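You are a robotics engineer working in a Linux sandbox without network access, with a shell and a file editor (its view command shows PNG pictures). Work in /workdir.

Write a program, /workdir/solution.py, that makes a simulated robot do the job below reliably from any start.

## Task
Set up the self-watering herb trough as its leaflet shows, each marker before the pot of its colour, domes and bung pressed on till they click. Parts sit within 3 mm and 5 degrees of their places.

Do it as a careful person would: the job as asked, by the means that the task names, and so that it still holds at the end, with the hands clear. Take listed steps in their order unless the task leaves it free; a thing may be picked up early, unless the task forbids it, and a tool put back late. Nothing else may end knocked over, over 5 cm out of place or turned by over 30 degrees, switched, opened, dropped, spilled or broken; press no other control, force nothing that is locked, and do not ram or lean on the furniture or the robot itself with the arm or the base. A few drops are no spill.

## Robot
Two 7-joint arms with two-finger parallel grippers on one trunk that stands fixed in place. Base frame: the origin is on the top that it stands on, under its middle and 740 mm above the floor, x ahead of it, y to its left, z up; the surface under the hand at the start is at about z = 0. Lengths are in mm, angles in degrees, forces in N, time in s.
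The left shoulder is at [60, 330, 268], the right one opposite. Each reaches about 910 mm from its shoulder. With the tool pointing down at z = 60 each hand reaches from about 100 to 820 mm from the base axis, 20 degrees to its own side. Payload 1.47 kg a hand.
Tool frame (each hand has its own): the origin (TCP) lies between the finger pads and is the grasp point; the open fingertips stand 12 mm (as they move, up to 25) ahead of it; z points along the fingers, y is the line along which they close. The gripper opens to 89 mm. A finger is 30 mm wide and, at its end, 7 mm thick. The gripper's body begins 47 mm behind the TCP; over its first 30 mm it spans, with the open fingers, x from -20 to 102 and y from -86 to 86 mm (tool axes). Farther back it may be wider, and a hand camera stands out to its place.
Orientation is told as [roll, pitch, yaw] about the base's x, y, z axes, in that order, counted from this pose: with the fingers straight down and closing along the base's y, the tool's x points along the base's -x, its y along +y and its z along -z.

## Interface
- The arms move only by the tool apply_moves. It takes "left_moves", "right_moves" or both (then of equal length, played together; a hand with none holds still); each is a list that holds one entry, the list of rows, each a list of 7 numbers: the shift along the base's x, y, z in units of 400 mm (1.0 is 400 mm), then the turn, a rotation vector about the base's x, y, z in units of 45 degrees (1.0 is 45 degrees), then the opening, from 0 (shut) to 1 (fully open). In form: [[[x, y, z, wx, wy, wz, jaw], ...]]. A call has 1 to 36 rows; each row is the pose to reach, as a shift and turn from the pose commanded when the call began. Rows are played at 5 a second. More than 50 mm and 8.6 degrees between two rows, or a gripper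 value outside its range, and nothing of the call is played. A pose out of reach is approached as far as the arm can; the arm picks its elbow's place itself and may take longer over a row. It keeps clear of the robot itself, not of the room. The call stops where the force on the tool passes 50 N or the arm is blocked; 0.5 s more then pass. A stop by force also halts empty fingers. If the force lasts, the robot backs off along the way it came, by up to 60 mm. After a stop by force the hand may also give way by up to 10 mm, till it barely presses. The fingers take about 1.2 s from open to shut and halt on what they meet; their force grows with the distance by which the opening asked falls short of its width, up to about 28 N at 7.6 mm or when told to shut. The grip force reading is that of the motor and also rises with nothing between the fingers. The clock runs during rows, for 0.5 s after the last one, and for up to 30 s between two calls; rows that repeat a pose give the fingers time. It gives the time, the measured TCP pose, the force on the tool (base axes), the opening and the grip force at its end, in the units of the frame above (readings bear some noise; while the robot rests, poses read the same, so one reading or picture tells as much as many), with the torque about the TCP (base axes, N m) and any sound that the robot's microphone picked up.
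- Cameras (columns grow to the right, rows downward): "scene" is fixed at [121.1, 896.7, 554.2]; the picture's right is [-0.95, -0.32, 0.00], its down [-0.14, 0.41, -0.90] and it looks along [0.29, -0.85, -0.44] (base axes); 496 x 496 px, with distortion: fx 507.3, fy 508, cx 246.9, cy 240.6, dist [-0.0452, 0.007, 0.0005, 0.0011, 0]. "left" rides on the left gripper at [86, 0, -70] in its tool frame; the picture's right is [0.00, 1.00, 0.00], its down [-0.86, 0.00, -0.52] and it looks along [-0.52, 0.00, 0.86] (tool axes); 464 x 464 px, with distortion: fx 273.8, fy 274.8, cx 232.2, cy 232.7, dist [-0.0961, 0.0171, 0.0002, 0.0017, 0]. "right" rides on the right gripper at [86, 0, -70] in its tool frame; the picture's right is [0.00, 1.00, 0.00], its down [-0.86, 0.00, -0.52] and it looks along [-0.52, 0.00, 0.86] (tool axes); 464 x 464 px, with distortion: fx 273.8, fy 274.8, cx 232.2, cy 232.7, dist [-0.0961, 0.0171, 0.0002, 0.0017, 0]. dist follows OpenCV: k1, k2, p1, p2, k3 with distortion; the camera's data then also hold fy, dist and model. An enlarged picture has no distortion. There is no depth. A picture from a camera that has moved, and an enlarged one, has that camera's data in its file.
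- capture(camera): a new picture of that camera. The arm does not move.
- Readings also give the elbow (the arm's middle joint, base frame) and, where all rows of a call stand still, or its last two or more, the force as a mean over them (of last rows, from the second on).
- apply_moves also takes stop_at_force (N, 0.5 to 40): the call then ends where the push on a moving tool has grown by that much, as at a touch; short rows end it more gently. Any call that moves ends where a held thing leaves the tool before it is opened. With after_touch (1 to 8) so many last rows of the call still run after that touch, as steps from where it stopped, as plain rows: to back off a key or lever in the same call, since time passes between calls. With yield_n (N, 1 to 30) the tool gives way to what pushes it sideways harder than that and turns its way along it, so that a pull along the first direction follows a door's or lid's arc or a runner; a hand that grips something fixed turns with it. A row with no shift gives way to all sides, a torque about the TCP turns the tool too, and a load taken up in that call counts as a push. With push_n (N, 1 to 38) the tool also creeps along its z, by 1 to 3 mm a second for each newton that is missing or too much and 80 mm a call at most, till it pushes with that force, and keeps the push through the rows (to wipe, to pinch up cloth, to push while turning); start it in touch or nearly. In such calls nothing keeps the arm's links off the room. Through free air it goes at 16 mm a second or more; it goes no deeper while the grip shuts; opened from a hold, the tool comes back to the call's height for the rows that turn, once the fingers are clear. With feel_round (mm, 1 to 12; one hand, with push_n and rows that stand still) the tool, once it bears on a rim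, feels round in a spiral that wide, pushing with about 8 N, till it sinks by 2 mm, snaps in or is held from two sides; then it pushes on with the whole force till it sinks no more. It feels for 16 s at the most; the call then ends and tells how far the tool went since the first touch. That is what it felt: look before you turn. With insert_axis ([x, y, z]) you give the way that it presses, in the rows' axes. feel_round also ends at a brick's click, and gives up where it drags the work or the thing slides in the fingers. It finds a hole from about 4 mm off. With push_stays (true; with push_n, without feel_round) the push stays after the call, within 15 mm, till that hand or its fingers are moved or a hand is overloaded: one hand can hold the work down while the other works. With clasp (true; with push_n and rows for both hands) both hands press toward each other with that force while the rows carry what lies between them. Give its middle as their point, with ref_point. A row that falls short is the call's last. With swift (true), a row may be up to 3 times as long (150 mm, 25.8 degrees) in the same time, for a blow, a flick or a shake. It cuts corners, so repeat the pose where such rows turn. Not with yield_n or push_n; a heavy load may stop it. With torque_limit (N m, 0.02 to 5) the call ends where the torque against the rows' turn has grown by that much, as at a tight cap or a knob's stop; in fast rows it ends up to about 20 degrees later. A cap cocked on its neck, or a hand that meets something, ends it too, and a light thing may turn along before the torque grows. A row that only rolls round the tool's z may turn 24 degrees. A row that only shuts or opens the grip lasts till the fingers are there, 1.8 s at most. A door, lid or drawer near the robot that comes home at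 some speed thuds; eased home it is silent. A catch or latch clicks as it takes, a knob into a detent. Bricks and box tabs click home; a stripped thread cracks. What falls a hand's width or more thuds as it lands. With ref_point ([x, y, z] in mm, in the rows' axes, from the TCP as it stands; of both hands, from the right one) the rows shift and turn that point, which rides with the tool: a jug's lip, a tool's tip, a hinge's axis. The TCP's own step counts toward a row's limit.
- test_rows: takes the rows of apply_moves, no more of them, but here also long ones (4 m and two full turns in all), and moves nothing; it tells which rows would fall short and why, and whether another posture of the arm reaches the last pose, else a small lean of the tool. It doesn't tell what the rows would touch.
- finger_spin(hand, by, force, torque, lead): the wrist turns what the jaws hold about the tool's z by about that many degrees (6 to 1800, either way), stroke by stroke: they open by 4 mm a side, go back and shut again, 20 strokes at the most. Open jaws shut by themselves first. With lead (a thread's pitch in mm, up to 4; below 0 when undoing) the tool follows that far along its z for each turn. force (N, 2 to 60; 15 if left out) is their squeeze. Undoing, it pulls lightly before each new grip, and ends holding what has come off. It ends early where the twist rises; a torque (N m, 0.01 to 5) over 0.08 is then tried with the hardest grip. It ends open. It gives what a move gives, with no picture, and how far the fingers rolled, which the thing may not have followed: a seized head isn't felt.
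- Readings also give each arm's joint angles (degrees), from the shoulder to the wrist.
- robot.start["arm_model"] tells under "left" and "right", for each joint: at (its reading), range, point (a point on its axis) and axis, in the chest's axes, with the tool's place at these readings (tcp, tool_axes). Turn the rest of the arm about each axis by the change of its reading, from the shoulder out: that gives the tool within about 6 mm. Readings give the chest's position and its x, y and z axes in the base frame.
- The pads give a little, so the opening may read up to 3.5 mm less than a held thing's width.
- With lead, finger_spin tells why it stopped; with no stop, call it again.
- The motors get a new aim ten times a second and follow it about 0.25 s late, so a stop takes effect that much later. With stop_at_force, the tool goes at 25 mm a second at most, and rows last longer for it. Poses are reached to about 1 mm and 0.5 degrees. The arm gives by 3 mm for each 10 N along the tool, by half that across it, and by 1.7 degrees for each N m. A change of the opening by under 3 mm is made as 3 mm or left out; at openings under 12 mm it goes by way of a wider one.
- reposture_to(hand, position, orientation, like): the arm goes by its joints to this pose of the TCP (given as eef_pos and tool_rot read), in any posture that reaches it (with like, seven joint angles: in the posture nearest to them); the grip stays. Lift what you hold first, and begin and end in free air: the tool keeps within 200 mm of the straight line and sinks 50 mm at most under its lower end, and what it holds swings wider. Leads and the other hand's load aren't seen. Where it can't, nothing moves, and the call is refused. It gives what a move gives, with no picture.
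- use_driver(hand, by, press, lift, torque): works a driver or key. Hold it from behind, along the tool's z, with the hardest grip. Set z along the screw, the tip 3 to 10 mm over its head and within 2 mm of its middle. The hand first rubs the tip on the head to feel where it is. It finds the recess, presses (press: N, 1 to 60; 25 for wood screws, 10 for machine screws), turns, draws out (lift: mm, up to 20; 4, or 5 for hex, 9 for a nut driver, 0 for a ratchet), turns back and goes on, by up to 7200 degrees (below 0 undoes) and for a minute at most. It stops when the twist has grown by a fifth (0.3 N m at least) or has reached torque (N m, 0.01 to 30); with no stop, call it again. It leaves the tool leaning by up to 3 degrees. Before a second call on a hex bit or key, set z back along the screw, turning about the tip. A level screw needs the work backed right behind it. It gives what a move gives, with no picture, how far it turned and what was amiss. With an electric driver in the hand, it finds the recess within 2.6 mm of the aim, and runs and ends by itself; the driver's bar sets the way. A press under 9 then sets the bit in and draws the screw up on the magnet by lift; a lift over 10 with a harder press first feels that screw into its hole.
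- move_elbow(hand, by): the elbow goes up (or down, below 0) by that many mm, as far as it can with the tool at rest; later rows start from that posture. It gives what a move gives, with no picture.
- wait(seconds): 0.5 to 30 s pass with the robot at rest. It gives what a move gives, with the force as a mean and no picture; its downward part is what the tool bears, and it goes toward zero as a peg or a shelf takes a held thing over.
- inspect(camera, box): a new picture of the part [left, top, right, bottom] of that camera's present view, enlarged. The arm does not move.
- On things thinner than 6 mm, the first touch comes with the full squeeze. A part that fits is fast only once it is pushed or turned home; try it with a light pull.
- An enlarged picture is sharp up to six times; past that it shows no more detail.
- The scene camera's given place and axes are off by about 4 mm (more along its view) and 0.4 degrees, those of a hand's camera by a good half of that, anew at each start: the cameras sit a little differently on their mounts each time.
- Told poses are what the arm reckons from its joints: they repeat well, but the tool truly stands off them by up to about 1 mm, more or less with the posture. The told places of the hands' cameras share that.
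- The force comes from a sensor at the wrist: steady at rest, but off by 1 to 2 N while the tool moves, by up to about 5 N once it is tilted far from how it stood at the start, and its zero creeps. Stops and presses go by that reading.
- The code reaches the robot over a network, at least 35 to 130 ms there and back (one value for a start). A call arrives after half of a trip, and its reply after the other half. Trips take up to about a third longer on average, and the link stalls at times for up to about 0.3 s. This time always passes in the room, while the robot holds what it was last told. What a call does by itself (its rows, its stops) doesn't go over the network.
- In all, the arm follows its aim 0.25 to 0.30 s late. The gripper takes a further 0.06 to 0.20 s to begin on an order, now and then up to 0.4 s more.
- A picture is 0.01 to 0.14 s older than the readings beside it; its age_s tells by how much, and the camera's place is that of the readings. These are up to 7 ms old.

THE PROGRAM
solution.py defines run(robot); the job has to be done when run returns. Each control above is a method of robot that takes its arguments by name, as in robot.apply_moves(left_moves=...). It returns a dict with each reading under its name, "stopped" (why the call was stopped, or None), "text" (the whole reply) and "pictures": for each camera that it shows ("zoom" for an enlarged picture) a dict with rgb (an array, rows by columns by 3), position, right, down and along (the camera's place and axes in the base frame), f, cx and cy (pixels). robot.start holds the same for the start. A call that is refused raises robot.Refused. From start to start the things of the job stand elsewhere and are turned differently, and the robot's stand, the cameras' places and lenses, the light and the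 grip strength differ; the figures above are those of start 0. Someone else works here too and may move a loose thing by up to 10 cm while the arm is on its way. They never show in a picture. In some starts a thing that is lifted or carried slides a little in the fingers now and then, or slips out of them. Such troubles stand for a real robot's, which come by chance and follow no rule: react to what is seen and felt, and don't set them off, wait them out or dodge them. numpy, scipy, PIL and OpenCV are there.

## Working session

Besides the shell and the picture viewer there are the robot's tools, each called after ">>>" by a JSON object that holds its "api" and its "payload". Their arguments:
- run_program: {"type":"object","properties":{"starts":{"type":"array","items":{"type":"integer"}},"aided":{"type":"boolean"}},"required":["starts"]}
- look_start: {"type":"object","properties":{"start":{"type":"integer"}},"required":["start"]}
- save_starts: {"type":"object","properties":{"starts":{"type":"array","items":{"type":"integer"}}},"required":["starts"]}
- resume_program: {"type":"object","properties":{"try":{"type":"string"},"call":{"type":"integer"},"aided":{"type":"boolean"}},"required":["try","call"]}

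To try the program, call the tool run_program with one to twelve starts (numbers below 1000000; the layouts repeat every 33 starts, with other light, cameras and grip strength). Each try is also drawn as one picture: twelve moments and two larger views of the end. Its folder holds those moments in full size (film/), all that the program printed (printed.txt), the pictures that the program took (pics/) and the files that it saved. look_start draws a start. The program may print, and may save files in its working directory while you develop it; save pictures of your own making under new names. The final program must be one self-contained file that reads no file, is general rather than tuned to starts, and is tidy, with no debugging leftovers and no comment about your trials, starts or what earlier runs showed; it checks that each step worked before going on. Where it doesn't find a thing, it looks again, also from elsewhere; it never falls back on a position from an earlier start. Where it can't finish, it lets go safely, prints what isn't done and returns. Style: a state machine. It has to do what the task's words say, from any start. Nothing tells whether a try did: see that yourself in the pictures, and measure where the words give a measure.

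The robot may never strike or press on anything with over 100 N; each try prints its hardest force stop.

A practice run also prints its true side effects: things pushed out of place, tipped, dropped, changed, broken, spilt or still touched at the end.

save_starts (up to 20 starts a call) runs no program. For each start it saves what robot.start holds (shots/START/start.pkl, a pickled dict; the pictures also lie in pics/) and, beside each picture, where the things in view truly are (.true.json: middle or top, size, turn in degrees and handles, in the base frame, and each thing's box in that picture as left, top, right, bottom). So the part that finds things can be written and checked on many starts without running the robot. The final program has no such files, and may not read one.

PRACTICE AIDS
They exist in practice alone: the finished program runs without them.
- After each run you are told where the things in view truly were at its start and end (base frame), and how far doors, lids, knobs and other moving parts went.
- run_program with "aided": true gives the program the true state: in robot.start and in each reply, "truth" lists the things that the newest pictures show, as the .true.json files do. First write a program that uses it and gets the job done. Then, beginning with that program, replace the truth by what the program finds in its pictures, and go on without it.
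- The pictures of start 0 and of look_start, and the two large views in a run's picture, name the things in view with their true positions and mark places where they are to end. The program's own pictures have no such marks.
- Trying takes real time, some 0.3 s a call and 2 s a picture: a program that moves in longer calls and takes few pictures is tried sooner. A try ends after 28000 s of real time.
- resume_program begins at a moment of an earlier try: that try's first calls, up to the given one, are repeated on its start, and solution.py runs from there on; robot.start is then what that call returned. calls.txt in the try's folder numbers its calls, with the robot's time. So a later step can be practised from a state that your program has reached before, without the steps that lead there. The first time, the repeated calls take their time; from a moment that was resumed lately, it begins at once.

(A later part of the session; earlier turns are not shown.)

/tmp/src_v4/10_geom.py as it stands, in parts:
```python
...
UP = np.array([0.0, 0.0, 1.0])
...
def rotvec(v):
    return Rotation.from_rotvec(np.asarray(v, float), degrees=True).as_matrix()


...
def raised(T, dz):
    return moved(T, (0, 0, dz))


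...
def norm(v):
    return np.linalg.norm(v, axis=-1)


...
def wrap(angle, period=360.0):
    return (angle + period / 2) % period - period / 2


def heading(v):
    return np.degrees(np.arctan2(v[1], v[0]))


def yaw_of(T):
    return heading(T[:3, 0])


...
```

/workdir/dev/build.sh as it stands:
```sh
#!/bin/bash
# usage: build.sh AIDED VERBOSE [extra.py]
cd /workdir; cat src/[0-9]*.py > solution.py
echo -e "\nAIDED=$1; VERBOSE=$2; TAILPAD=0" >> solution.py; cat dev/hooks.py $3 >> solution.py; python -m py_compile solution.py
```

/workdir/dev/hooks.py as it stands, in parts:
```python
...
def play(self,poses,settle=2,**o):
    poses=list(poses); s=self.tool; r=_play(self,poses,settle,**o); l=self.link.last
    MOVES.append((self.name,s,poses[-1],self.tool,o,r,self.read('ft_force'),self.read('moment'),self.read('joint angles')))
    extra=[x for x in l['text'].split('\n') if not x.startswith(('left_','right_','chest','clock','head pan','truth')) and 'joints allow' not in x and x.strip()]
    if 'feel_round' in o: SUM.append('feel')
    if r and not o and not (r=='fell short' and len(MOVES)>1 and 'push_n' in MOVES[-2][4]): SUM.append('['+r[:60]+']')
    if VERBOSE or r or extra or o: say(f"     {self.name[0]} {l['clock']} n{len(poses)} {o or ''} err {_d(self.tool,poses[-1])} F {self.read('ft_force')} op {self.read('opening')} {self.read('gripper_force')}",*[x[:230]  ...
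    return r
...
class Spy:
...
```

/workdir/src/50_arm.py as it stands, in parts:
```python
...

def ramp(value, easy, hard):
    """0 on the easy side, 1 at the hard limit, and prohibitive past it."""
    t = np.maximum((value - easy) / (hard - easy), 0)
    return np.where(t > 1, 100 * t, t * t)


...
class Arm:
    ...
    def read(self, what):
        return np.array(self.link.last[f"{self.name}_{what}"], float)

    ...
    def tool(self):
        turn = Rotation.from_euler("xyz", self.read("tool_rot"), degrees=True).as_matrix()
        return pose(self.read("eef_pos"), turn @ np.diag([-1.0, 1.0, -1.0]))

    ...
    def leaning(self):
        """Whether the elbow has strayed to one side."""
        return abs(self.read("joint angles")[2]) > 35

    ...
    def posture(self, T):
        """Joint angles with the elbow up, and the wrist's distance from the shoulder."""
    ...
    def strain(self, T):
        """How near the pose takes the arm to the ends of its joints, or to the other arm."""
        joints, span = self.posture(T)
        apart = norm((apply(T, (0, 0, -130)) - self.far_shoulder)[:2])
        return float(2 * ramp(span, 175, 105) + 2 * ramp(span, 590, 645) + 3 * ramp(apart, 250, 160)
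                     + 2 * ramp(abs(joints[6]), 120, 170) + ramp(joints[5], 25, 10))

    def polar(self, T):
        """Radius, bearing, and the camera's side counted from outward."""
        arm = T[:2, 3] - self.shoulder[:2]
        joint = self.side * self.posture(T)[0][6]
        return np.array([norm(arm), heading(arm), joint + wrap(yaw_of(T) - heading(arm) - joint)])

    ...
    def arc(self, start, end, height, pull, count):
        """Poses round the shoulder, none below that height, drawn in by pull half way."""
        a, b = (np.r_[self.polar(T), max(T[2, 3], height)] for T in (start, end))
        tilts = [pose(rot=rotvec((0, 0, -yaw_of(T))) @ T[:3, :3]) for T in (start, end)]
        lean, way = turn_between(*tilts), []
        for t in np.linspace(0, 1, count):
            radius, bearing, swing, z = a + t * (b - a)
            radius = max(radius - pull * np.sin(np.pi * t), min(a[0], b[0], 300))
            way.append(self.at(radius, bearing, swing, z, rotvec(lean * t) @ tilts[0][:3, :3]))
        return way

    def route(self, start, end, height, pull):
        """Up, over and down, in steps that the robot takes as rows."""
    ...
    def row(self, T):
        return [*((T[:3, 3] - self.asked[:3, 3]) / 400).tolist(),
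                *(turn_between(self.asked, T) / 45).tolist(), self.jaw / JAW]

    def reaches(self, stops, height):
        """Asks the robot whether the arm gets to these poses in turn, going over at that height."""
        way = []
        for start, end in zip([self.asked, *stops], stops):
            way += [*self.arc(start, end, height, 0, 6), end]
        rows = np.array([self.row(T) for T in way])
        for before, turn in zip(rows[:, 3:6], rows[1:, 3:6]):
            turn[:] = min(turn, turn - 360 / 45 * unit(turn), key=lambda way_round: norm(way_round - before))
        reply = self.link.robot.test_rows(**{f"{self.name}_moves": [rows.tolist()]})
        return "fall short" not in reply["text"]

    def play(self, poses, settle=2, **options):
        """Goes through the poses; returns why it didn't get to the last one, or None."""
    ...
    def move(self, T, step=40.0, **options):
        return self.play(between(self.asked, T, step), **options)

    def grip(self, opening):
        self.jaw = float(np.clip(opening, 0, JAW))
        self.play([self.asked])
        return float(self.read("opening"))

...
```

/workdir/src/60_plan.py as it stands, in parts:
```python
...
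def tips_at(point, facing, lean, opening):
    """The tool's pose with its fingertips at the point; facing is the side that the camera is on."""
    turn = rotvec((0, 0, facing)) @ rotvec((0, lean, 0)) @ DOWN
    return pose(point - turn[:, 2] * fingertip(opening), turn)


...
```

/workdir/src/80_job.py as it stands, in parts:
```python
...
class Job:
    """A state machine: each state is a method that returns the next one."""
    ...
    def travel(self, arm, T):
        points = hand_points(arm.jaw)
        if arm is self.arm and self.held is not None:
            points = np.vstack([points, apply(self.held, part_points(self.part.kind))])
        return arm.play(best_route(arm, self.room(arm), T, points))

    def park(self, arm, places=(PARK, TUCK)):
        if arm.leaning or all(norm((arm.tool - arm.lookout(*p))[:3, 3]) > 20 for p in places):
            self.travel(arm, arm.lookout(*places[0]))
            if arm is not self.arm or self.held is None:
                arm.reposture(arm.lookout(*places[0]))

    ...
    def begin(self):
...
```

>>> {"api": "run_program", "payload": {"starts": [126,127,128,129,130,117], "aided": true}}

```text
start 126: the program ran to its end; ended at 924 s after 533 calls; force stops 0; side effects: none; picture: runs/025_start126/film.png
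truly, at the start (base frame, mm): stoneware trough middle [282.0, -158.0, 27.0], turned -87.0 degrees; trough deck middle [426.0, -181.0, 10.0], turned -90.0 degrees; wick stick middle [351.0, 203.0, 39.0], turned -118.0 degrees; basil seedling pot middle [49.0, -190.0, 38.0], turned 120.0 degrees; basil marker middle [209.0, -580.0, 29.0], turned -89.0 degrees; wick stick middle [328.0, 159.0, 39.0], turned -118.0 degrees; mint seedling pot middle [506.0, 212.0, 38.0], turned -56.0 degrees; mint marker middle [207.0, -420.0, 29.0], turned -89.0 degrees; wick stick middle [304.0, 115.0, 39.0], turned -118.0 degrees; thyme seedling pot middle [133.0, 224.0, 38.0], turned -38.0 degrees; thyme marker middle [208.0, -500.0, 29.0], turned -89.0 degrees; level float middle [280.0, 71.0, 48.0], turned -118.0 degrees; seedling dome middle [376.0, -458.0, 32.0], turned 174.0 degrees; seedling dome middle [68.0, -456.0, 32.0], turned 76.0 degrees; seedling dome middle [225.0, -682.0, 32.0], turned -126.0 degrees; filler bung middle [467.0, -480.0, 11.0], turned -82.0 degrees
truly, at the end (base frame, mm): stoneware trough middle [282.0, -158.0, 27.0], turned -87.0 degrees; trough deck middle [282.0, -159.0, 50.0], turned -87.0 degrees; basil seedling pot middle [291.0, -56.0, 86.0], turned 78.0 degrees; basil marker middle [237.0, -59.0, 72.0], turned 93.0 degrees; mint seedling pot middle [296.0, -134.0, 86.0], turned -133.0 degrees; mint marker middle [241.0, -138.0, 72.0], turned 93.0 degrees; thyme seedling pot middle [300.0, -212.0, 86.0], turned -94.0 degrees; thyme marker middle [246.0, -215.0, 72.0], turned 94.0 degrees; level float middle [316.0, -275.0, 51.0], turned -160.0 degrees; seedling dome middle [291.0, -56.0, 128.0], turned -120.0 degrees; seedling dome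 middle [300.0, -212.0, 128.0], turned -160.0 degrees; seedling dome middle [296.0, -134.0, 128.0], turned -33.0 degrees; filler bung middle [268.0, -276.0, 51.0], turned -64.0 degrees; label block middle [208.0, -500.0, 9.0], turned -89.0 degrees
The herb trough is set up.
|de [stopped in row 4 (left hand): the held thing left the tool; ] lift>check_grip check_grip>back_off back_off>survey |de |wi |wi |wi |fl |bu slide3/0 feel |bpo |mpo [stopped in row 9 (left hand): the held thing left the tool; ] carry>check_grip check_grip>back_off back_off>survey |mpo |tpo |bma lean6/6 verify>choose |bma lean6/6 verify>choose |bma lean6/6 verify>choose |bma |mma |tma |do slide4/1 |do |do leans [0, 0, 0] real 851

start 127: the program ran to its end; ended at 708 s after 428 calls; force stops 0; side effects: none; picture: runs/025_start127/film.png
truly, at the start (base frame, mm): stoneware trough middle [324.0, -18.0, 27.0], turned -94.0 degrees; trough deck middle [472.0, -34.0, 10.0], turned -91.0 degrees; wick stick middle [296.0, 346.0, 39.0], turned -100.0 degrees; basil seedling pot middle [157.0, -98.0, 38.0], turned -72.0 degrees; basil marker middle [252.0, -417.0, 29.0], turned -92.0 degrees; wick stick middle [287.0, 297.0, 39.0], turned -100.0 degrees; mint seedling pot middle [173.0, 105.0, 38.0], turned 82.0 degrees; mint marker middle [257.0, -257.0, 29.0], turned -92.0 degrees; wick stick middle [278.0, 247.0, 39.0], turned -100.0 degrees; thyme seedling pot middle [496.0, 338.0, 38.0], turned 30.0 degrees; thyme marker middle [255.0, -337.0, 29.0], turned -92.0 degrees; level float middle [269.0, 198.0, 48.0], turned -100.0 degrees; seedling dome middle [483.0, -268.0, 32.0], turned 9.0 degrees; seedling dome middle [422.0, -386.0, 32.0], turned 122.0 degrees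; seedling dome middle [324.0, -553.0, 32.0], turned 175.0 degrees; filler bung middle [182.0, -356.0, 11.0], turned 88.0 degrees
truly, at the end (base frame, mm): stoneware trough middle [324.0, -18.0, 27.0], turned -94.0 degrees; trough deck middle [325.0, -19.0, 50.0], turned -94.0 degrees; wick stick middle [346.0, 82.0, 42.0], turned -134.0 degrees; basil seedling pot middle [346.0, 83.0, 86.0], turned -75.0 degrees; basil marker middle [292.0, 86.0, 72.0], turned -93.0 degrees; wick stick middle [336.0, -74.0, 42.0], turned -133.0 degrees; mint seedling pot middle [341.0, 5.0, 86.0], turned 79.0 degrees; mint marker middle [287.0, 8.0, 72.0], turned 86.0 degrees; wick stick middle [340.0, 5.0, 42.0], turned -88.0 degrees; thyme seedling pot middle [336.0, -73.0, 86.0], turned -33.0 degrees; thyme marker middle [282.0, -70.0, 72.0], turned -94.0 degrees; level float middle [345.0, -138.0, 51.0], turned -134.0 degrees; seedling dome middle [336.0, -73.0, 128.0], turned 35.0 degrees; seedling dome middle [341.0, 5.0, 128.0], turned -167.0 degrees; seedling dome middle [346.0, 83.0, 128.0], turned -86.0 degrees; filler bung middle [297.0, -133.0, 51.0], turned -111.0 degrees
The herb trough is set up.
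|de |wi |wi |wi |fl |bu |bpo |mpo |tpo |bma |mma lean3/3 verify>choose |mma(c13) lean6/6 verify>choose |mma |tma |do |do |do leans [0, 0, 0] real 697

start 128: the program ran to its end; ended at 845 s after 490 calls; force stops 0; side effects: none; picture: runs/025_start128/film.png
truly, at the start (base frame, mm): stoneware trough middle [272.0, -106.0, 27.0], turned -76.0 degrees; trough deck middle [455.0, -168.0, 10.0], turned -98.0 degrees; wick stick middle [341.0, 263.0, 39.0], turned -85.0 degrees; basil seedling pot middle [346.0, 377.0, 38.0], turned 165.0 degrees; basil marker middle [288.0, -555.0, 29.0], turned -86.0 degrees; wick stick middle [345.0, 213.0, 39.0], turned -85.0 degrees; mint seedling pot middle [183.0, 256.0, 38.0], turned 15.0 degrees; mint marker middle [278.0, -396.0, 29.0], turned -86.0 degrees; wick stick middle [349.0, 163.0, 39.0], turned -85.0 degrees; thyme seedling pot middle [478.0, 89.0, 38.0], turned -116.0 degrees; thyme marker middle [283.0, -476.0, 29.0], turned -86.0 degrees; level float middle [353.0, 113.0, 48.0], turned -85.0 degrees; seedling dome middle [424.0, -426.0, 32.0], turned 12.0 degrees; seedling dome middle [459.0, -583.0, 32.0], turned 108.0 degrees; filler bung middle [528.0, -487.0, 11.0], turned -76.0 degrees; herb trough leaflet middle [648.0, -123.0, 133.0], turned -91.0 degrees
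truly, at the end (base frame, mm): stoneware trough middle [272.0, -106.0, 27.0], turned -76.0 degrees; trough deck middle [273.0, -107.0, 50.0], turned -76.0 degrees; basil seedling pot middle [263.0, -4.0, 86.0], turned 85.0 degrees; basil marker middle [210.0, -18.0, 72.0], turned 104.0 degrees; mint seedling pot middle [281.0, -79.0, 86.0], turned -16.0 degrees; mint marker middle [228.0, -93.0, 72.0], turned 104.0 degrees; thyme seedling pot middle [300.0, -157.0, 86.0], turned -162.0 degrees; thyme marker middle [247.0, -169.0, 72.0], turned 104.0 degrees; level float middle [327.0, -215.0, 51.0], turned -116.0 degrees; seedling dome middle [516.0, -395.0, 26.0], turned 106.0 degrees; seedling dome middle [281.0, -79.0, 128.0], turned 58.0 degrees; seedling dome middle [263.0, -4.0, 128.0], turned -162.0 degrees; filler bung middle [281.0, -224.0, 51.0], turned -48.0 degrees; label block middle [284.0, -476.0, 9.0], turned -86.0 degrees
Not done: dome
|de feel |wi |wi |wi |fl |bu slide3/0 feel |bpo |mpo |tpo locate>survey |tpo |bma |mma |tma |do [stopped in row 6 (right hand): the held thing left the tool;] carry>check_grip check_grip>back_off back_off>survey LYING(seedling dome,[516.0, -395.0, 26.0],133) incomplete incomplete |do |do slide4/1 choose>survey incomplete incomplete survey>finish leans [0, 0, 0] real 780

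start 129: the program ran to its end; ended at 346 s after 187 calls; force stops 0; side effects: none; picture: runs/025_start129/film.png
truly, at the start (base frame, mm): stoneware trough middle [248.0, 66.0, 27.0], turned 113.0 degrees; trough deck middle [456.0, 89.0, 10.0], turned -90.0 degrees; wick stick middle [292.0, 491.0, 39.0], turned -101.0 degrees; basil seedling pot middle [529.0, 468.0, 38.0], turned 155.0 degrees; basil marker middle [259.0, -321.0, 29.0], turned -94.0 degrees; wick stick middle [282.0, 442.0, 39.0], turned -101.0 degrees; mint seedling pot middle [397.0, 436.0, 38.0], turned -170.0 degrees; mint marker middle [270.0, -162.0, 29.0], turned -94.0 degrees; wick stick middle [272.0, 393.0, 39.0], turned -101.0 degrees; thyme seedling pot middle [470.0, 345.0, 38.0], turned 72.0 degrees; thyme marker middle [264.0, -242.0, 29.0], turned -94.0 degrees; level float middle [262.0, 344.0, 48.0], turned -101.0 degrees; seedling dome middle [160.0, -176.0, 32.0], turned 129.0 degrees; seedling dome middle [531.0, -232.0, 32.0], turned 56.0 degrees; seedling dome middle [424.0, -268.0, 32.0], turned -88.0 degrees; filler bung middle [237.0, -431.0, 11.0], turned 107.0 degrees
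truly, at the end (base frame, mm): stoneware trough middle [248.0, 66.0, 27.0], turned 113.0 degrees; trough deck middle [367.0, 66.0, 35.0], turned -67.0 degrees; wick stick middle [292.0, 491.0, 39.0], turned -101.0 degrees; basil seedling pot middle [529.0, 468.0, 38.0], turned 155.0 degrees; basil marker middle [259.0, -321.0, 29.0], turned -94.0 degrees; wick stick middle [282.0, 442.0, 39.0], turned -101.0 degrees; mint seedling pot middle [397.0, 436.0, 38.0], turned -170.0 degrees; mint marker middle [270.0, -162.0, 29.0], turned -94.0 degrees; wick stick middle [272.0, 393.0, 39.0], turned -101.0 degrees; thyme seedling pot middle [470.0, 345.0, 38.0], turned 72.0 degrees; thyme marker middle [264.0, -242.0, 29.0], turned -94.0 degrees; level float middle [262.0, 344.0, 48.0], turned -101.0 degrees; seedling dome middle [160.0, -176.0, 32.0], turned 129.0 degrees; seedling dome middle [531.0, -232.0, 32.0], turned 56.0 degrees; seedling dome middle [424.0, -268.0, 32.0], turned -88.0 degrees; filler bung middle [237.0, -431.0, 11.0], turned 107.0 degrees
Not done: deck, wick, wick, wick, float, bung, basil pot, mint pot, thyme pot, basil marker, mint marker, thyme marker, dome, dome, dome
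|de [stopped in row 7 (left hand): the held thing left the tool; ] carry>check_grip check_grip>back_off back_off>survey |de locate>survey incomplete incomplete choose>survey incomplete incomplete survey>finish leans [] real 318

start 130: the program ran to its end; ended at 755 s after 430 calls; force stops 0; side effects: none; picture: runs/025_start130/film.png
truly, at the start (base frame, mm): stoneware trough middle [259.0, 19.0, 27.0], turned -73.0 degrees; trough deck middle [430.0, 25.0, 10.0], turned -90.0 degrees; wick stick middle [218.0, 384.0, 39.0], turned -92.0 degrees; basil seedling pot middle [523.0, 375.0, 38.0], turned 33.0 degrees; basil marker middle [236.0, -413.0, 29.0], turned -82.0 degrees; wick stick middle [216.0, 334.0, 39.0], turned -92.0 degrees; mint seedling pot middle [389.0, 359.0, 38.0], turned 167.0 degrees; mint marker middle [213.0, -254.0, 29.0], turned -82.0 degrees; wick stick middle [215.0, 284.0, 39.0], turned -92.0 degrees; thyme seedling pot middle [325.0, 514.0, 38.0], turned 40.0 degrees; thyme marker middle [225.0, -333.0, 29.0], turned -82.0 degrees; level float middle [213.0, 234.0, 48.0], turned -92.0 degrees; seedling dome middle [424.0, -262.0, 32.0], turned -59.0 degrees; seedling dome middle [502.0, -368.0, 32.0], turned 69.0 degrees; seedling dome middle [53.0, -207.0, 32.0], turned 120.0 degrees; filler bung middle [301.0, -240.0, 11.0], turned -80.0 degrees
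truly, at the end (base frame, mm): stoneware trough middle [259.0, 19.0, 27.0], turned -73.0 degrees; trough deck middle [260.0, 18.0, 50.0], turned -73.0 degrees; wick stick middle [244.0, 120.0, 42.0], turned -150.0 degrees; basil seedling pot middle [244.0, 121.0, 86.0], turned -10.0 degrees; basil marker middle [193.0, 104.0, 72.0], turned 107.0 degrees; wick stick middle [266.0, 45.0, 42.0], turned -150.0 degrees; mint seedling pot middle [267.0, 46.0, 86.0], turned 110.0 degrees; mint marker middle [216.0, 29.0, 72.0], turned -73.0 degrees; wick stick middle [290.0, -29.0, 42.0], turned -150.0 degrees; thyme seedling pot middle [290.0, -28.0, 86.0], turned -48.0 degrees; thyme marker middle [238.0, -45.0, 72.0], turned 107.0 degrees; level float middle [321.0, -87.0, 51.0], turned -120.0 degrees; seedling dome middle [244.0, 121.0, 128.0], turned -12.0 degrees; seedling dome middle [267.0, 46.0, 128.0], turned 134.0 degrees; seedling dome middle [290.0, -28.0, 128.0], turned 77.0 degrees; filler bung middle [274.0, -99.0, 51.0], turned -50.0 degrees
The herb trough is set up.
|de |wi |wi |wi |fl |bu there-bung0.02 take>back_off back_off>survey |bu |bpo |mpo |tpo |bma |mma |tma |do |do |do leans [0, 0, 0] real 736

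start 117: the program ran to its end; ended at 923 s after 530 calls; force stops 0; side effects: none; picture: runs/025_start117/film.png
truly, at the start (base frame, mm): stoneware trough middle [246.0, 217.0, 27.0], turned -89.0 degrees; trough deck middle [385.0, 342.0, 10.0], turned 87.0 degrees; wick stick middle [224.0, 597.0, 39.0], turned -87.0 degrees; basil seedling pot middle [460.0, 632.0, 38.0], turned 33.0 degrees; basil marker middle [138.0, -212.0, 29.0], turned -105.0 degrees; wick stick middle [226.0, 547.0, 39.0], turned -87.0 degrees; mint seedling pot middle [294.0, 725.0, 38.0], turned 27.0 degrees; mint marker middle [179.0, -58.0, 29.0], turned -105.0 degrees; wick stick middle [229.0, 497.0, 39.0], turned -87.0 degrees; thyme seedling pot middle [53.0, 553.0, 38.0], turned -6.0 degrees; thyme marker middle [158.0, -135.0, 29.0], turned -105.0 degrees; level float middle [231.0, 447.0, 48.0], turned -87.0 degrees; seedling dome middle [35.0, 110.0, 32.0], turned -2.0 degrees; seedling dome middle [393.0, 116.0, 32.0], turned 150.0 degrees; seedling dome middle [346.0, 8.0, 32.0], turned 171.0 degrees; filler bung middle [362.0, -274.0, 11.0], turned 94.0 degrees
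truly, at the end (base frame, mm): stoneware trough middle [246.0, 217.0, 27.0], turned -89.0 degrees; trough deck middle [247.0, 218.0, 50.0], turned -89.0 degrees; basil seedling pot middle [260.0, 321.0, 86.0], turned 2.0 degrees; basil marker middle [206.0, 320.0, 72.0], turned 91.0 degrees; mint seedling pot middle [261.0, 242.0, 86.0], turned -92.0 degrees; mint marker middle [207.0, 242.0, 72.0], turned -89.0 degrees; thyme seedling pot middle [263.0, 165.0, 86.0], turned -155.0 degrees; thyme marker middle [208.0, 164.0, 72.0], turned -89.0 degrees; level float middle [275.0, 100.0, 51.0], turned -161.0 degrees; seedling dome middle [263.0, 165.0, 128.0], turned -20.0 degrees; seedling dome middle [260.0, 321.0, 128.0], turned -179.0 degrees; seedling dome middle [261.0, 242.0, 128.0], turned -174.0 degrees; filler bung middle [228.0, 102.0, 51.0], turned 81.0 degrees; lacewing loft middle [271.0, -765.0, 42.0], turned -90.0 degrees; wick block middle [227.0, 522.0, 11.0], turned -87.0 degrees; bee hotel leaflet middle [596.0, -755.0, 133.0], turned -90.0 degrees
Not done: basil pot, basil marker, mint marker, thyme marker, dome, dome, dome
|de |wi |wi |wi |fl |bu there-bung0.06 take>back_off back_off>survey |bu slide3/0 |bpo |mpo |tpo |bma(c5) [stopped in row 4 (left hand): the held thing left the tool; ] lift>check_grip check_grip>back_off back_off>survey |bma(c5) |mma |tma |do |do |do lean9/0 lean7/0 lean9/0 review>choose |bpo take>back_off back_off>survey [stopped in row 4 (left hand): the held thing left the tool; ] incomplete incomplete survey>finish leans [0, 0, 0] real 870
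```

```bash
cd /workdir
cp -r src /tmp/src_v5; python - <<'E'
def sub(f,a,b,n=1):
    s=open(f).read(); assert s.count(a)>=1,(f,a); open(f,'w').write(s.replace(a,b) if n==0 else s.replace(a,b,n))
A='src/50_arm.py'
sub(A,"joint + wrap(yaw_of(T) - heading(arm) - joint)","joint + wrap(facing_of(T) - heading(arm) - joint)")
sub(A,"rotvec((0, 0, -yaw_of(T))) @ T[:3, :3]","rotvec((0, 0, -facing_of(T))) @ T[:3, :3]")
sub(A,'''def ramp(value''','''def facing_of(tool):
    """The side of the hand that its camera is on."""
    return heading(tool[:3, 1]) + 90


def ramp(value''')
E
cat > /tmp/x4.py <<'E'
def run(robot):
    job=JOB[0]=Job(Spy(robot)); job.begin(); L,R=job.arms
    job.loose=[]; 
    for G,Rc in ((L,R),(R,L)):
        job.park(Rc); G.jaw=14; Rc.jaw=30
        H=np.array([290,-G.side*10,300.]); f=G.side*45
        up=tips_at(H,f,0,14); T=tips_at(H,f,85,14)
        print(G.name,G.strain(T),G.posture(T)[0],job.travel(G,up),G.move(T),G.read('joint angles'))
        for rel,lean in ((180,0),(90,0),(-90,0),(180,35)):
            P=tips_at(H+UP*(15+70),f+rel,lean,30)
            r=job.travel(Rc,P)
            res=[]
            for gap_ in (30,15,8,3):
                t=robot.test_rows(**{Rc.name+'_moves':[[Rc.row(tips_at(H+UP*(15+gap_),f+rel,lean,30))]]})['text']
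                res.append('ok' if 'fall short' not in t else t[t.index('(')+1:][:70])
            print('  ',rel,lean,round(Rc.strain(P),1),r,Rc.read('joint angles').round(),res)
        robot.capture(camera='scene')
        job.park(Rc); print(G.move(up),G.read('joint angles')); job.park(G)
    d=[t for t in robot.start['truth'] if 'dome' in t['name']]; d=min(d,key=lambda t:abs(norm(np.array(t['centre'][:2])-R.shoulder[:2])-400))
    T=tips_at(np.array([*d['centre'][:2],8.]),heading(np.array(d['centre'][:2])-R.shoulder[:2]),0,60)
    R.jaw=80; R.play(R.route(R.asked,raised(T,70),300,0)); print(R.move(T,stop_at_force=8),R.grip(51),R.read('gripper_force'),R.move(raised(T,30)),R.move(T),R.grip(80),R.move(raised(T,100)))
    print(d)
E
dev/build.sh 1 0 /tmp/x4.py
```

```text
(no output)
```

>>> {"api": "run_program", "payload": {"starts": [4], "aided": true}}

```text
start 4: the program ran to its end; ended at 163 s after 79 calls; force stops 0; side effects: none; picture: runs/026_start4/film.png
truly, at the start (base frame, mm): stoneware trough middle [246.0, -204.0, 27.0], turned 92.0 degrees; trough deck middle [433.0, -237.0, 10.0], turned -104.0 degrees; wick stick middle [216.0, 140.0, 39.0], turned -61.0 degrees; basil seedling pot middle [560.0, 140.0, 38.0], turned -53.0 degrees; basil marker middle [256.0, -633.0, 29.0], turned -99.0 degrees; wick stick middle [240.0, 96.0, 39.0], turned -61.0 degrees; mint seedling pot middle [393.0, 9.0, 38.0], turned 158.0 degrees; mint marker middle [282.0, -475.0, 29.0], turned -99.0 degrees; wick stick middle [264.0, 52.0, 39.0], turned -61.0 degrees; thyme seedling pot middle [405.0, 176.0, 38.0], turned -170.0 degrees; thyme marker middle [269.0, -554.0, 29.0], turned -99.0 degrees; level float middle [289.0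, 8.0, 48.0], turned -61.0 degrees; seedling dome middle [143.0, -559.0, 32.0], turned 56.0 degrees; seedling dome middle [370.0, -601.0, 32.0], turned -117.0 degrees; seedling dome middle [556.0, -590.0, 32.0], turned 177.0 degrees; filler bung middle [430.0, -511.0, 11.0], turned 160.0 degrees
truly, at the end (base frame, mm): stoneware trough middle [246.0, -204.0, 27.0], turned 92.0 degrees; trough deck middle [433.0, -237.0, 10.0], turned -104.0 degrees; wick stick middle [216.0, 140.0, 39.0], turned -61.0 degrees; basil seedling pot middle [560.0, 140.0, 38.0], turned -53.0 degrees; basil marker middle [256.0, -633.0, 29.0], turned -99.0 degrees; wick stick middle [240.0, 96.0, 39.0], turned -61.0 degrees; mint seedling pot middle [393.0, 9.0, 38.0], turned 158.0 degrees; mint marker middle [282.0, -475.0, 29.0], turned -99.0 degrees; wick stick middle [264.0, 52.0, 39.0], turned -61.0 degrees; thyme seedling pot middle [405.0, 176.0, 38.0], turned -170.0 degrees; thyme marker middle [269.0, -554.0, 29.0], turned -99.0 degrees; level float middle [289.0, 8.0, 48.0], turned -61.0 degrees; seedling dome middle [143.0, -559.0, 32.0], turned 56.0 degrees; seedling dome middle [370.0, -602.0, 32.0], turned -118.0 degrees; seedling dome middle [556.0, -590.0, 32.0], turned 177.0 degrees; filler bung middle [430.0, -511.0, 11.0], turned 160.0 degrees
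left 0.0 [ 16.7   7.9   0.  124.1   0.  107.   42.8] None None [-10.3   9.   28.3 124.3  64.4 103.6  44.4]
   180 0 202.8 None [  31.  -15.   19.  102.    5.   93. -175.] ['ok', 'ok', 'ok', 'ok']
   90 0 0.0 None [ 20. -16.  27. 102.   8.  93. -88.] ['ok', 'ok', 'ok', 'ok']
   -90 0 0.0 None [-14. -27.  50. 101.  20.  97.  80.] ['ok', 'ok', 'ok', 'ok']
   180 35 1.5 None [  54.  -45.    3.  139.   -6.   52. -166.] ['ok', 'ok', 'ok', 'ok']
None [ -9.3 -25.   52.9 114.   20.1  82.3  83.4]
right 0.0 [ 16.8   7.9   0.  124.    0.  107.   42.8] None None [-10.6   8.7  28.7 124.5  64.5 103.6  44.5]
   180 0 202.8 None [  31.  -15.   19.  102.    5.   93. -175.] ['ok', 'ok', 'ok', 'ok']
   90 0 0.0 None [-14. -26.  50. 101.  20.  97.  80.] ['ok', 'ok', 'ok', 'ok']
   -90 0 0.0 None [ 22. -16.  26. 102.   7.  93. -87.] ['ok', 'ok', 'ok', 'ok']
   180 35 1.5 None [  52.  -45.    4.  139.   -4.   51. -167.] ['ok', 'ok', 'ok', 'ok']
None [ -9.3 -25.4  53.  114.1  20.1  82.2  83. ]
None 56.9 14.4 None None 79.9 None
{'name': 'seedling dome', 'centre': [370.0, -601.0, 32.0], 'size': [62.0, 62.0, 63.0], 'yaw': -117.0, 'tilt': 0, 'foot_top_z': [0.0, 63.0]}
```

```bash
cd /workdir && ls && wc -l src/*.py dev/*.py
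```

```text
__pycache__
dev
pics
runs
shots
solution.py
src
start0
    81 src/10_geom.py
    85 src/20_shapes.py
   171 src/30_vision.py
   116 src/40_parts.py
   237 src/50_arm.py
   148 src/60_plan.py
   170 src/70_find.py
    20 src/75_fit.py
   548 src/80_job.py
    41 dev/d1.py
    21 dev/d2.py
    17 dev/d3.py
    22 dev/d4.py
    17 dev/data.py
    46 dev/dv.py
    26 dev/findtest.py
    68 dev/fit0.py
    25 dev/fitdeck.py
    23 dev/heldtest.py
    79 dev/hooks.py
    18 dev/kin.py
    15 dev/leaf.py
    54 dev/lib0.py
    15 dev/mont.py
    13 dev/ov.py
     5 dev/ovs.py
    29 dev/plantest.py
    10 dev/resume.py
    11 dev/survey_only.py
  2131 total
```

```bash
cd /workdir && cat src/10_geom.py src/20_shapes.py src/40_parts.py
```

```text
import itertools
import re
from dataclasses import dataclass, replace

import cv2
import numpy as np
from scipy.spatial.transform import Rotation

# ---------------------------------------------------------------- poses (4 x 4; mm, degrees)

UP = np.array([0.0, 0.0, 1.0])


def pose(xyz=(0, 0, 0), rot=None):
    T = np.eye(4)
    T[:3, 3] = xyz
    if rot is not None:
        T[:3, :3] = rot
    return T


def rotvec(v):
    return Rotation.from_rotvec(np.asarray(v, float), degrees=True).as_matrix()


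def turn_between(a, b):
    """Rotation vector, in base axes, that turns pose a into pose b."""
    return Rotation.from_matrix(b[:3, :3] @ a[:3, :3].T).as_rotvec(degrees=True)


def standing(x, y, z=0.0, yaw=0.0):
    return pose((x, y, z), rotvec((0, 0, yaw)))


def moved(T, shift=(0, 0, 0), turn=(0, 0, 0), pivot=(0, 0, 0)):
    """T shifted along the base axes and turned about a point given in its own frame."""
    rot = rotvec(turn) @ T[:3, :3]
    return pose(T[:3, 3] + shift + (T[:3, :3] - rot) @ pivot, rot)


def raised(T, dz):
    return moved(T, (0, 0, dz))


def inv(T):
    return pose(-T[:3, :3].T @ T[:3, 3], T[:3, :3].T)


def apply(T, points):
    return np.asarray(points, float) @ T[:3, :3].T + T[:3, 3]


def norm(v):
    return np.linalg.norm(v, axis=-1)


def unit(v):
    return v / (norm(v)[..., None] + 1e-12)


def wrap(angle, period=360.0):
    return (angle + period / 2) % period - period / 2


def heading(v):
    return np.degrees(np.arctan2(v[1], v[0]))


def yaw_of(T):
    return heading(T[:3, 0])


def tilt_of(T):
    return np.degrees(np.arccos(np.clip(T[2, 2], -1, 1)))


def gap(a, b):
    """Level distance between two poses."""
    return norm(a[:2, 3] - b[:2, 3])


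# ---------------------------------------------------------------- shapes
# An outline is an array of rows [point, tangent] in the shape's own frame.

def line(a, b, step=2.0):
    a, b = np.array(a, float), np.array(b, float)
    n = max(2, int(norm(b - a) / step))
    points = a + (np.arange(n)[:, None] + 0.5) / n * (b - a)
    return np.c_[points, np.tile(unit(b - a), (n, 1))]


def ring(x, y, z, radius, step=2.0):
    t = np.linspace(0, 2 * np.pi, max(16, int(2 * np.pi * radius / step)), endpoint=False)
    c, s, o = np.cos(t), np.sin(t), np.zeros_like(t)
    return np.c_[x + radius * c, y + radius * s, z + o, -s, c, o]


def frame(x, y, z, length, width, corner=0.0, step=2.0):
    a, b = length / 2, width / 2
    sides = []
    for s in (-1, 1):
        sides.append(line((x - a + corner, y + s * b, z), (x + a - corner, y + s * b, z), step))
        sides.append(line((x + s * a, y - b + corner, z), (x + s * a, y + b - corner, z), step))
    return np.vstack(sides)


def box_points(low, high, step):
    """A grid of points through a box."""
    ticks = [np.linspace(a, b, int(np.ceil((b - a) / step)) + 1) for a, b in zip(low, high)]
    return np.array(list(itertools.product(*ticks)))


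def behind_boxes(points, eye, boxes):
    """Which points are hidden from the eye by boxes given as (low corner, high corner)."""
    ray = eye - points
    ray = np.where(np.abs(ray) < 1e-9, 1e-9, ray)
    hidden = np.zeros(len(points), bool)
    for low, high in boxes:
        a, b = (np.array(low) - points) / ray, (np.array(high) - points) / ray
        enter, leave = np.minimum(a, b).max(1), np.maximum(a, b).min(1)
        hidden |= (enter < leave) & (leave > 0) & (enter < 1)
    return hidden


class Blocky:
    """A shape with fixed edges; its boxes hide the edges behind them."""

    def __init__(self, edges, boxes=()):
        self.edges = np.vstack(edges)
        self.boxes = [(np.array(low) + 0.3, np.array(high) - 0.3) for low, high in boxes]

    def outline(self, eye):
        return self.edges[~self.hides(self.edges[:, :3], eye)]

    def hides(self, points, eye):
        return behind_boxes(points, eye, self.boxes)


class Round:
    """A solid turned about z. Its profile lists (radius, height) from the foot upward."""

    def __init__(self, profile, rings=(), flanks=None, step=1.5):
        self.r, self.z = np.array(profile, float).T
        self.z = self.z + 1e-4 * np.arange(len(self.z))
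        self.rings = np.vstack([ring(0, 0, z, r, step) for r, z in list(profile) + list(rings)])
        self.flanks = flanks or [p for p in zip(profile, profile[1:]) if p[1][1] - p[0][1] > 4]
        self.step = step

    def outline(self, eye):
        parts = [self.rings]
        for (r0, z0), (r1, z1) in self.flanks:
            at_eye = r0 + (r1 - r0) * (eye[2] - z0) / (z1 - z0)
            if abs(at_eye) < 0.95 * norm(eye[:2]):
                for side in (-1, 1):
                    t = np.arctan2(eye[1], eye[0]) + side * np.arccos(at_eye / norm(eye[:2]))
                    c, s = np.cos(t), np.sin(t)
                    parts.append(line((r0 * c, r0 * s, z0), (r1 * c, r1 * s, z1), self.step))
        edges = np.vstack(parts)
        return edges[~self.hides(edges[:, :3], eye)]

    def hides(self, points, eye):
        way = np.geomspace(0.7, 90, 24)[:, None, None] * unit(eye - points) + points
        radius = np.interp(way[..., 2], self.z, self.r, left=-1, right=-1)
        return (norm(way[..., :2]) < radius - 0.15).any(0)


# ---------------------------------------------------------------- the kit
# Each frame lies under the middle of the part's foot. The deck's x points to the bung's end.

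HERBS = ("basil", "mint", "thyme")
STATIONS = (-102.0, -24.0, 54.0)
LEDGE, RIM, PLATE, FLOOR, IN_HOLDER = 40.0, 53.0, 8.0, 8.0, 5.0
POT_ROW, MARKER_ROW, FLOAT_HOLE, BUNG_HOLE = 14.0, -40.0, (118.0, 27.0), (116.0, -21.0)


def deck_shape():
    edges = [frame(0, 0, PLATE, 290, 104, 5, 3), ring(*BUNG_HOLE, PLATE, 12.25, 1.5),
             ring(*FLOAT_HOLE, PLATE, 6.25, 1.5)]
    for x in STATIONS:
        edges += [ring(x, POT_ROW, PLATE, 7.25), ring(x, POT_ROW, 18, 27, 3),
                  ring(x, POT_ROW, 18, 24.7, 3), frame(x, MARKER_ROW, 20, 22.1, 12.1, 2, 1.5),
                  frame(x, MARKER_ROW, 20, 12.5, 3.5, 0.6, 1.5)]
    sockets = [((x - 11, MARKER_ROW + y - 2, PLATE - 1), (x + 11, MARKER_ROW + y + 2, 20))
               for x in STATIONS for y in (-4, 4)]
    return Blocky(edges, [((-145, -52, 0), (145, 52, PLATE)), *sockets])


def trough_shape():
    edges = [frame(0, 0, RIM, 308, 122, 5, 4), frame(0, 0, RIM, 291.6, 105.6, 3, 4),
             frame(0, 0, LEDGE, 277.7, 91.7, 3, 6)]
    walls = [((-154, y - 4.1, 0), (154, y + 4.1, RIM)) for y in (-56.9, 56.9)]
    walls += [((x - 4.1, -61, 0), (x + 4.1, 61, RIM)) for x in (-149.9, 149.9)]
    return Blocky(edges, walls)


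def marker_shape():
    edges = []
    for y in (-1.4, 1.4):
        edges += [line((-22, y, 47.8), (22, y, 47.8), 1), line((-4, y, 0.6), (4, y, 0.6), 1)]
        for s in (-1, 1):
            edges += [line((s * 22.9, y, 27), (s * 22.9, y, 47), 1),
                      line((s * 7, y, 26.15), (s * 22, y, 26.15), 1),
                      line((s * 6, y, 3), (s * 6, y, 26), 1)]
    edges += [line((x, -1.1, z), (x, 1.1, z), 0.4) for x in (-22.7, 22.7) for z in (26.4, 47.5)]
    return Blocky(edges, [((-22.9, -1.4, 26.15), (22.9, 1.4, 47.8)), ((-6, -1.4, 0.6), (6, 1.4, 27))])


def stick_shape(radius, chamfer, length):
    return Round([(radius - chamfer, 0), (radius, chamfer), (radius, length - chamfer),
                  (radius - chamfer, length)], step=1.0)


def on_leaflet(x, z):
    return x, -96.5 + 0.51 * z, z


def leaflet_shape():
    corners = [on_leaflet(x, z) for x, z in ((-210, 265), (-210, 2), (210, 2), (210, 265))]
    return Blocky([line(a, b, 6) for a, b in zip(corners, corners[1:])])


@dataclass(eq=False)
class Kind:
    name: str
    shape: object
    size: tuple        # half length, half width, corner radius, height
    width: float       # between the pads
    hold: tuple        # where the fingertips go
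    travel: float      # from the first touch to the seat
    proud: float       # how far above its seat it may stand when it is let go
    period: float = 0  # the turn after which it looks the same; 0 if it is round
    clicks: bool = False


LEAFLET = Kind("leaflet", leaflet_shape(), (210, 97, 0, 265), 0, (), 0, 0, 360)
TROUGH = Kind("trough", trough_shape(), (154, 61, 5, RIM), 0, (), 0, 0, 180)
DECK = Kind("deck", deck_shape(), (145, 52, 5, 20), 54, (STATIONS[1], POT_ROW, 9.5), 13, 3, 360)
WICK = Kind("wick", stick_shape(7.0, 2.0, 67), (7, 7, 7, 67), 14, (0, 0, 52), 40, 5)
FLOAT = Kind("float", stick_shape(5.95, 1.5, 85), (6, 6, 6, 85), 12, (0, 0, 63), 40, 5)
BUNG = Kind("bung", Round([(10.6, 0), (12, 1.5), (12, 8), (16, 8), (16, 20), (14, 22)], step=1.0),
            (16, 16, 16, 22), 32, (0, 0, 11), 8, 4, clicks=True)
POT = Kind("pot", Round([(22.3, 0), (26, 39), (30, 39), (30, 47), (27, 47), (27, 53)], [(24.5, 53)]),
           (30, 30, 30, 76), 60, (0, 0, 31), 27, 3.5)
MARKER = Kind("marker", marker_shape(), (23, 1.5, 0, 48), 2.8, (0, 0, 34), 12, 3.5, 180)
DOME = Kind("dome", Round([(7.9, 48), (7.9, 61.5), (6.5, 63)], [(30.5, 0), (30.5, 4), (24, 43)],
                          [((7.9, 48), (7.9, 61.5)), ((30.2, 4), (29.9, 37))]),
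            (31, 31, 31, 63), 16, (0, 0, 50), 6, 4.2, clicks=True)
IN_BLOCKS = (WICK, FLOAT, MARKER)
HOLDER = Blocky([np.zeros((0, 6))], [((-26, -26, -5), (26, 26, 17.5))])


@dataclass(eq=False)
class Part:
    kind: Kind
    pose: np.ndarray
    herb: str = ""


@dataclass(eq=False)
class Step:
    """One part to put in; its seat is told in the deck's frame (the deck's in the trough's)."""
    kind: Kind
    seat: np.ndarray
    herb: str = ""
    part: Part = None
    tries: int = 0
    failed: tuple = ()  # the ways of holding the part that came to nothing

    def __str__(self):
        return f"{self.herb} {self.kind.name}".strip()


def leaflet_steps():
    herbs = list(zip(STATIONS, HERBS))
    return ([Step(DECK, standing(0, 0, LEDGE))]
            + [Step(WICK, standing(x, POT_ROW, FLOOR - LEDGE)) for x in STATIONS]
            + [Step(FLOAT, standing(*FLOAT_HOLE, FLOOR - LEDGE)), Step(BUNG, standing(*BUNG_HOLE))]
            + [Step(POT, standing(x, POT_ROW, PLATE), herb) for x, herb in herbs]
            + [Step(MARKER, standing(x, MARKER_ROW, PLATE), herb) for x, herb in herbs]
            + [Step(DOME, standing(x, POT_ROW, PLATE + 47)) for x in STATIONS])
```

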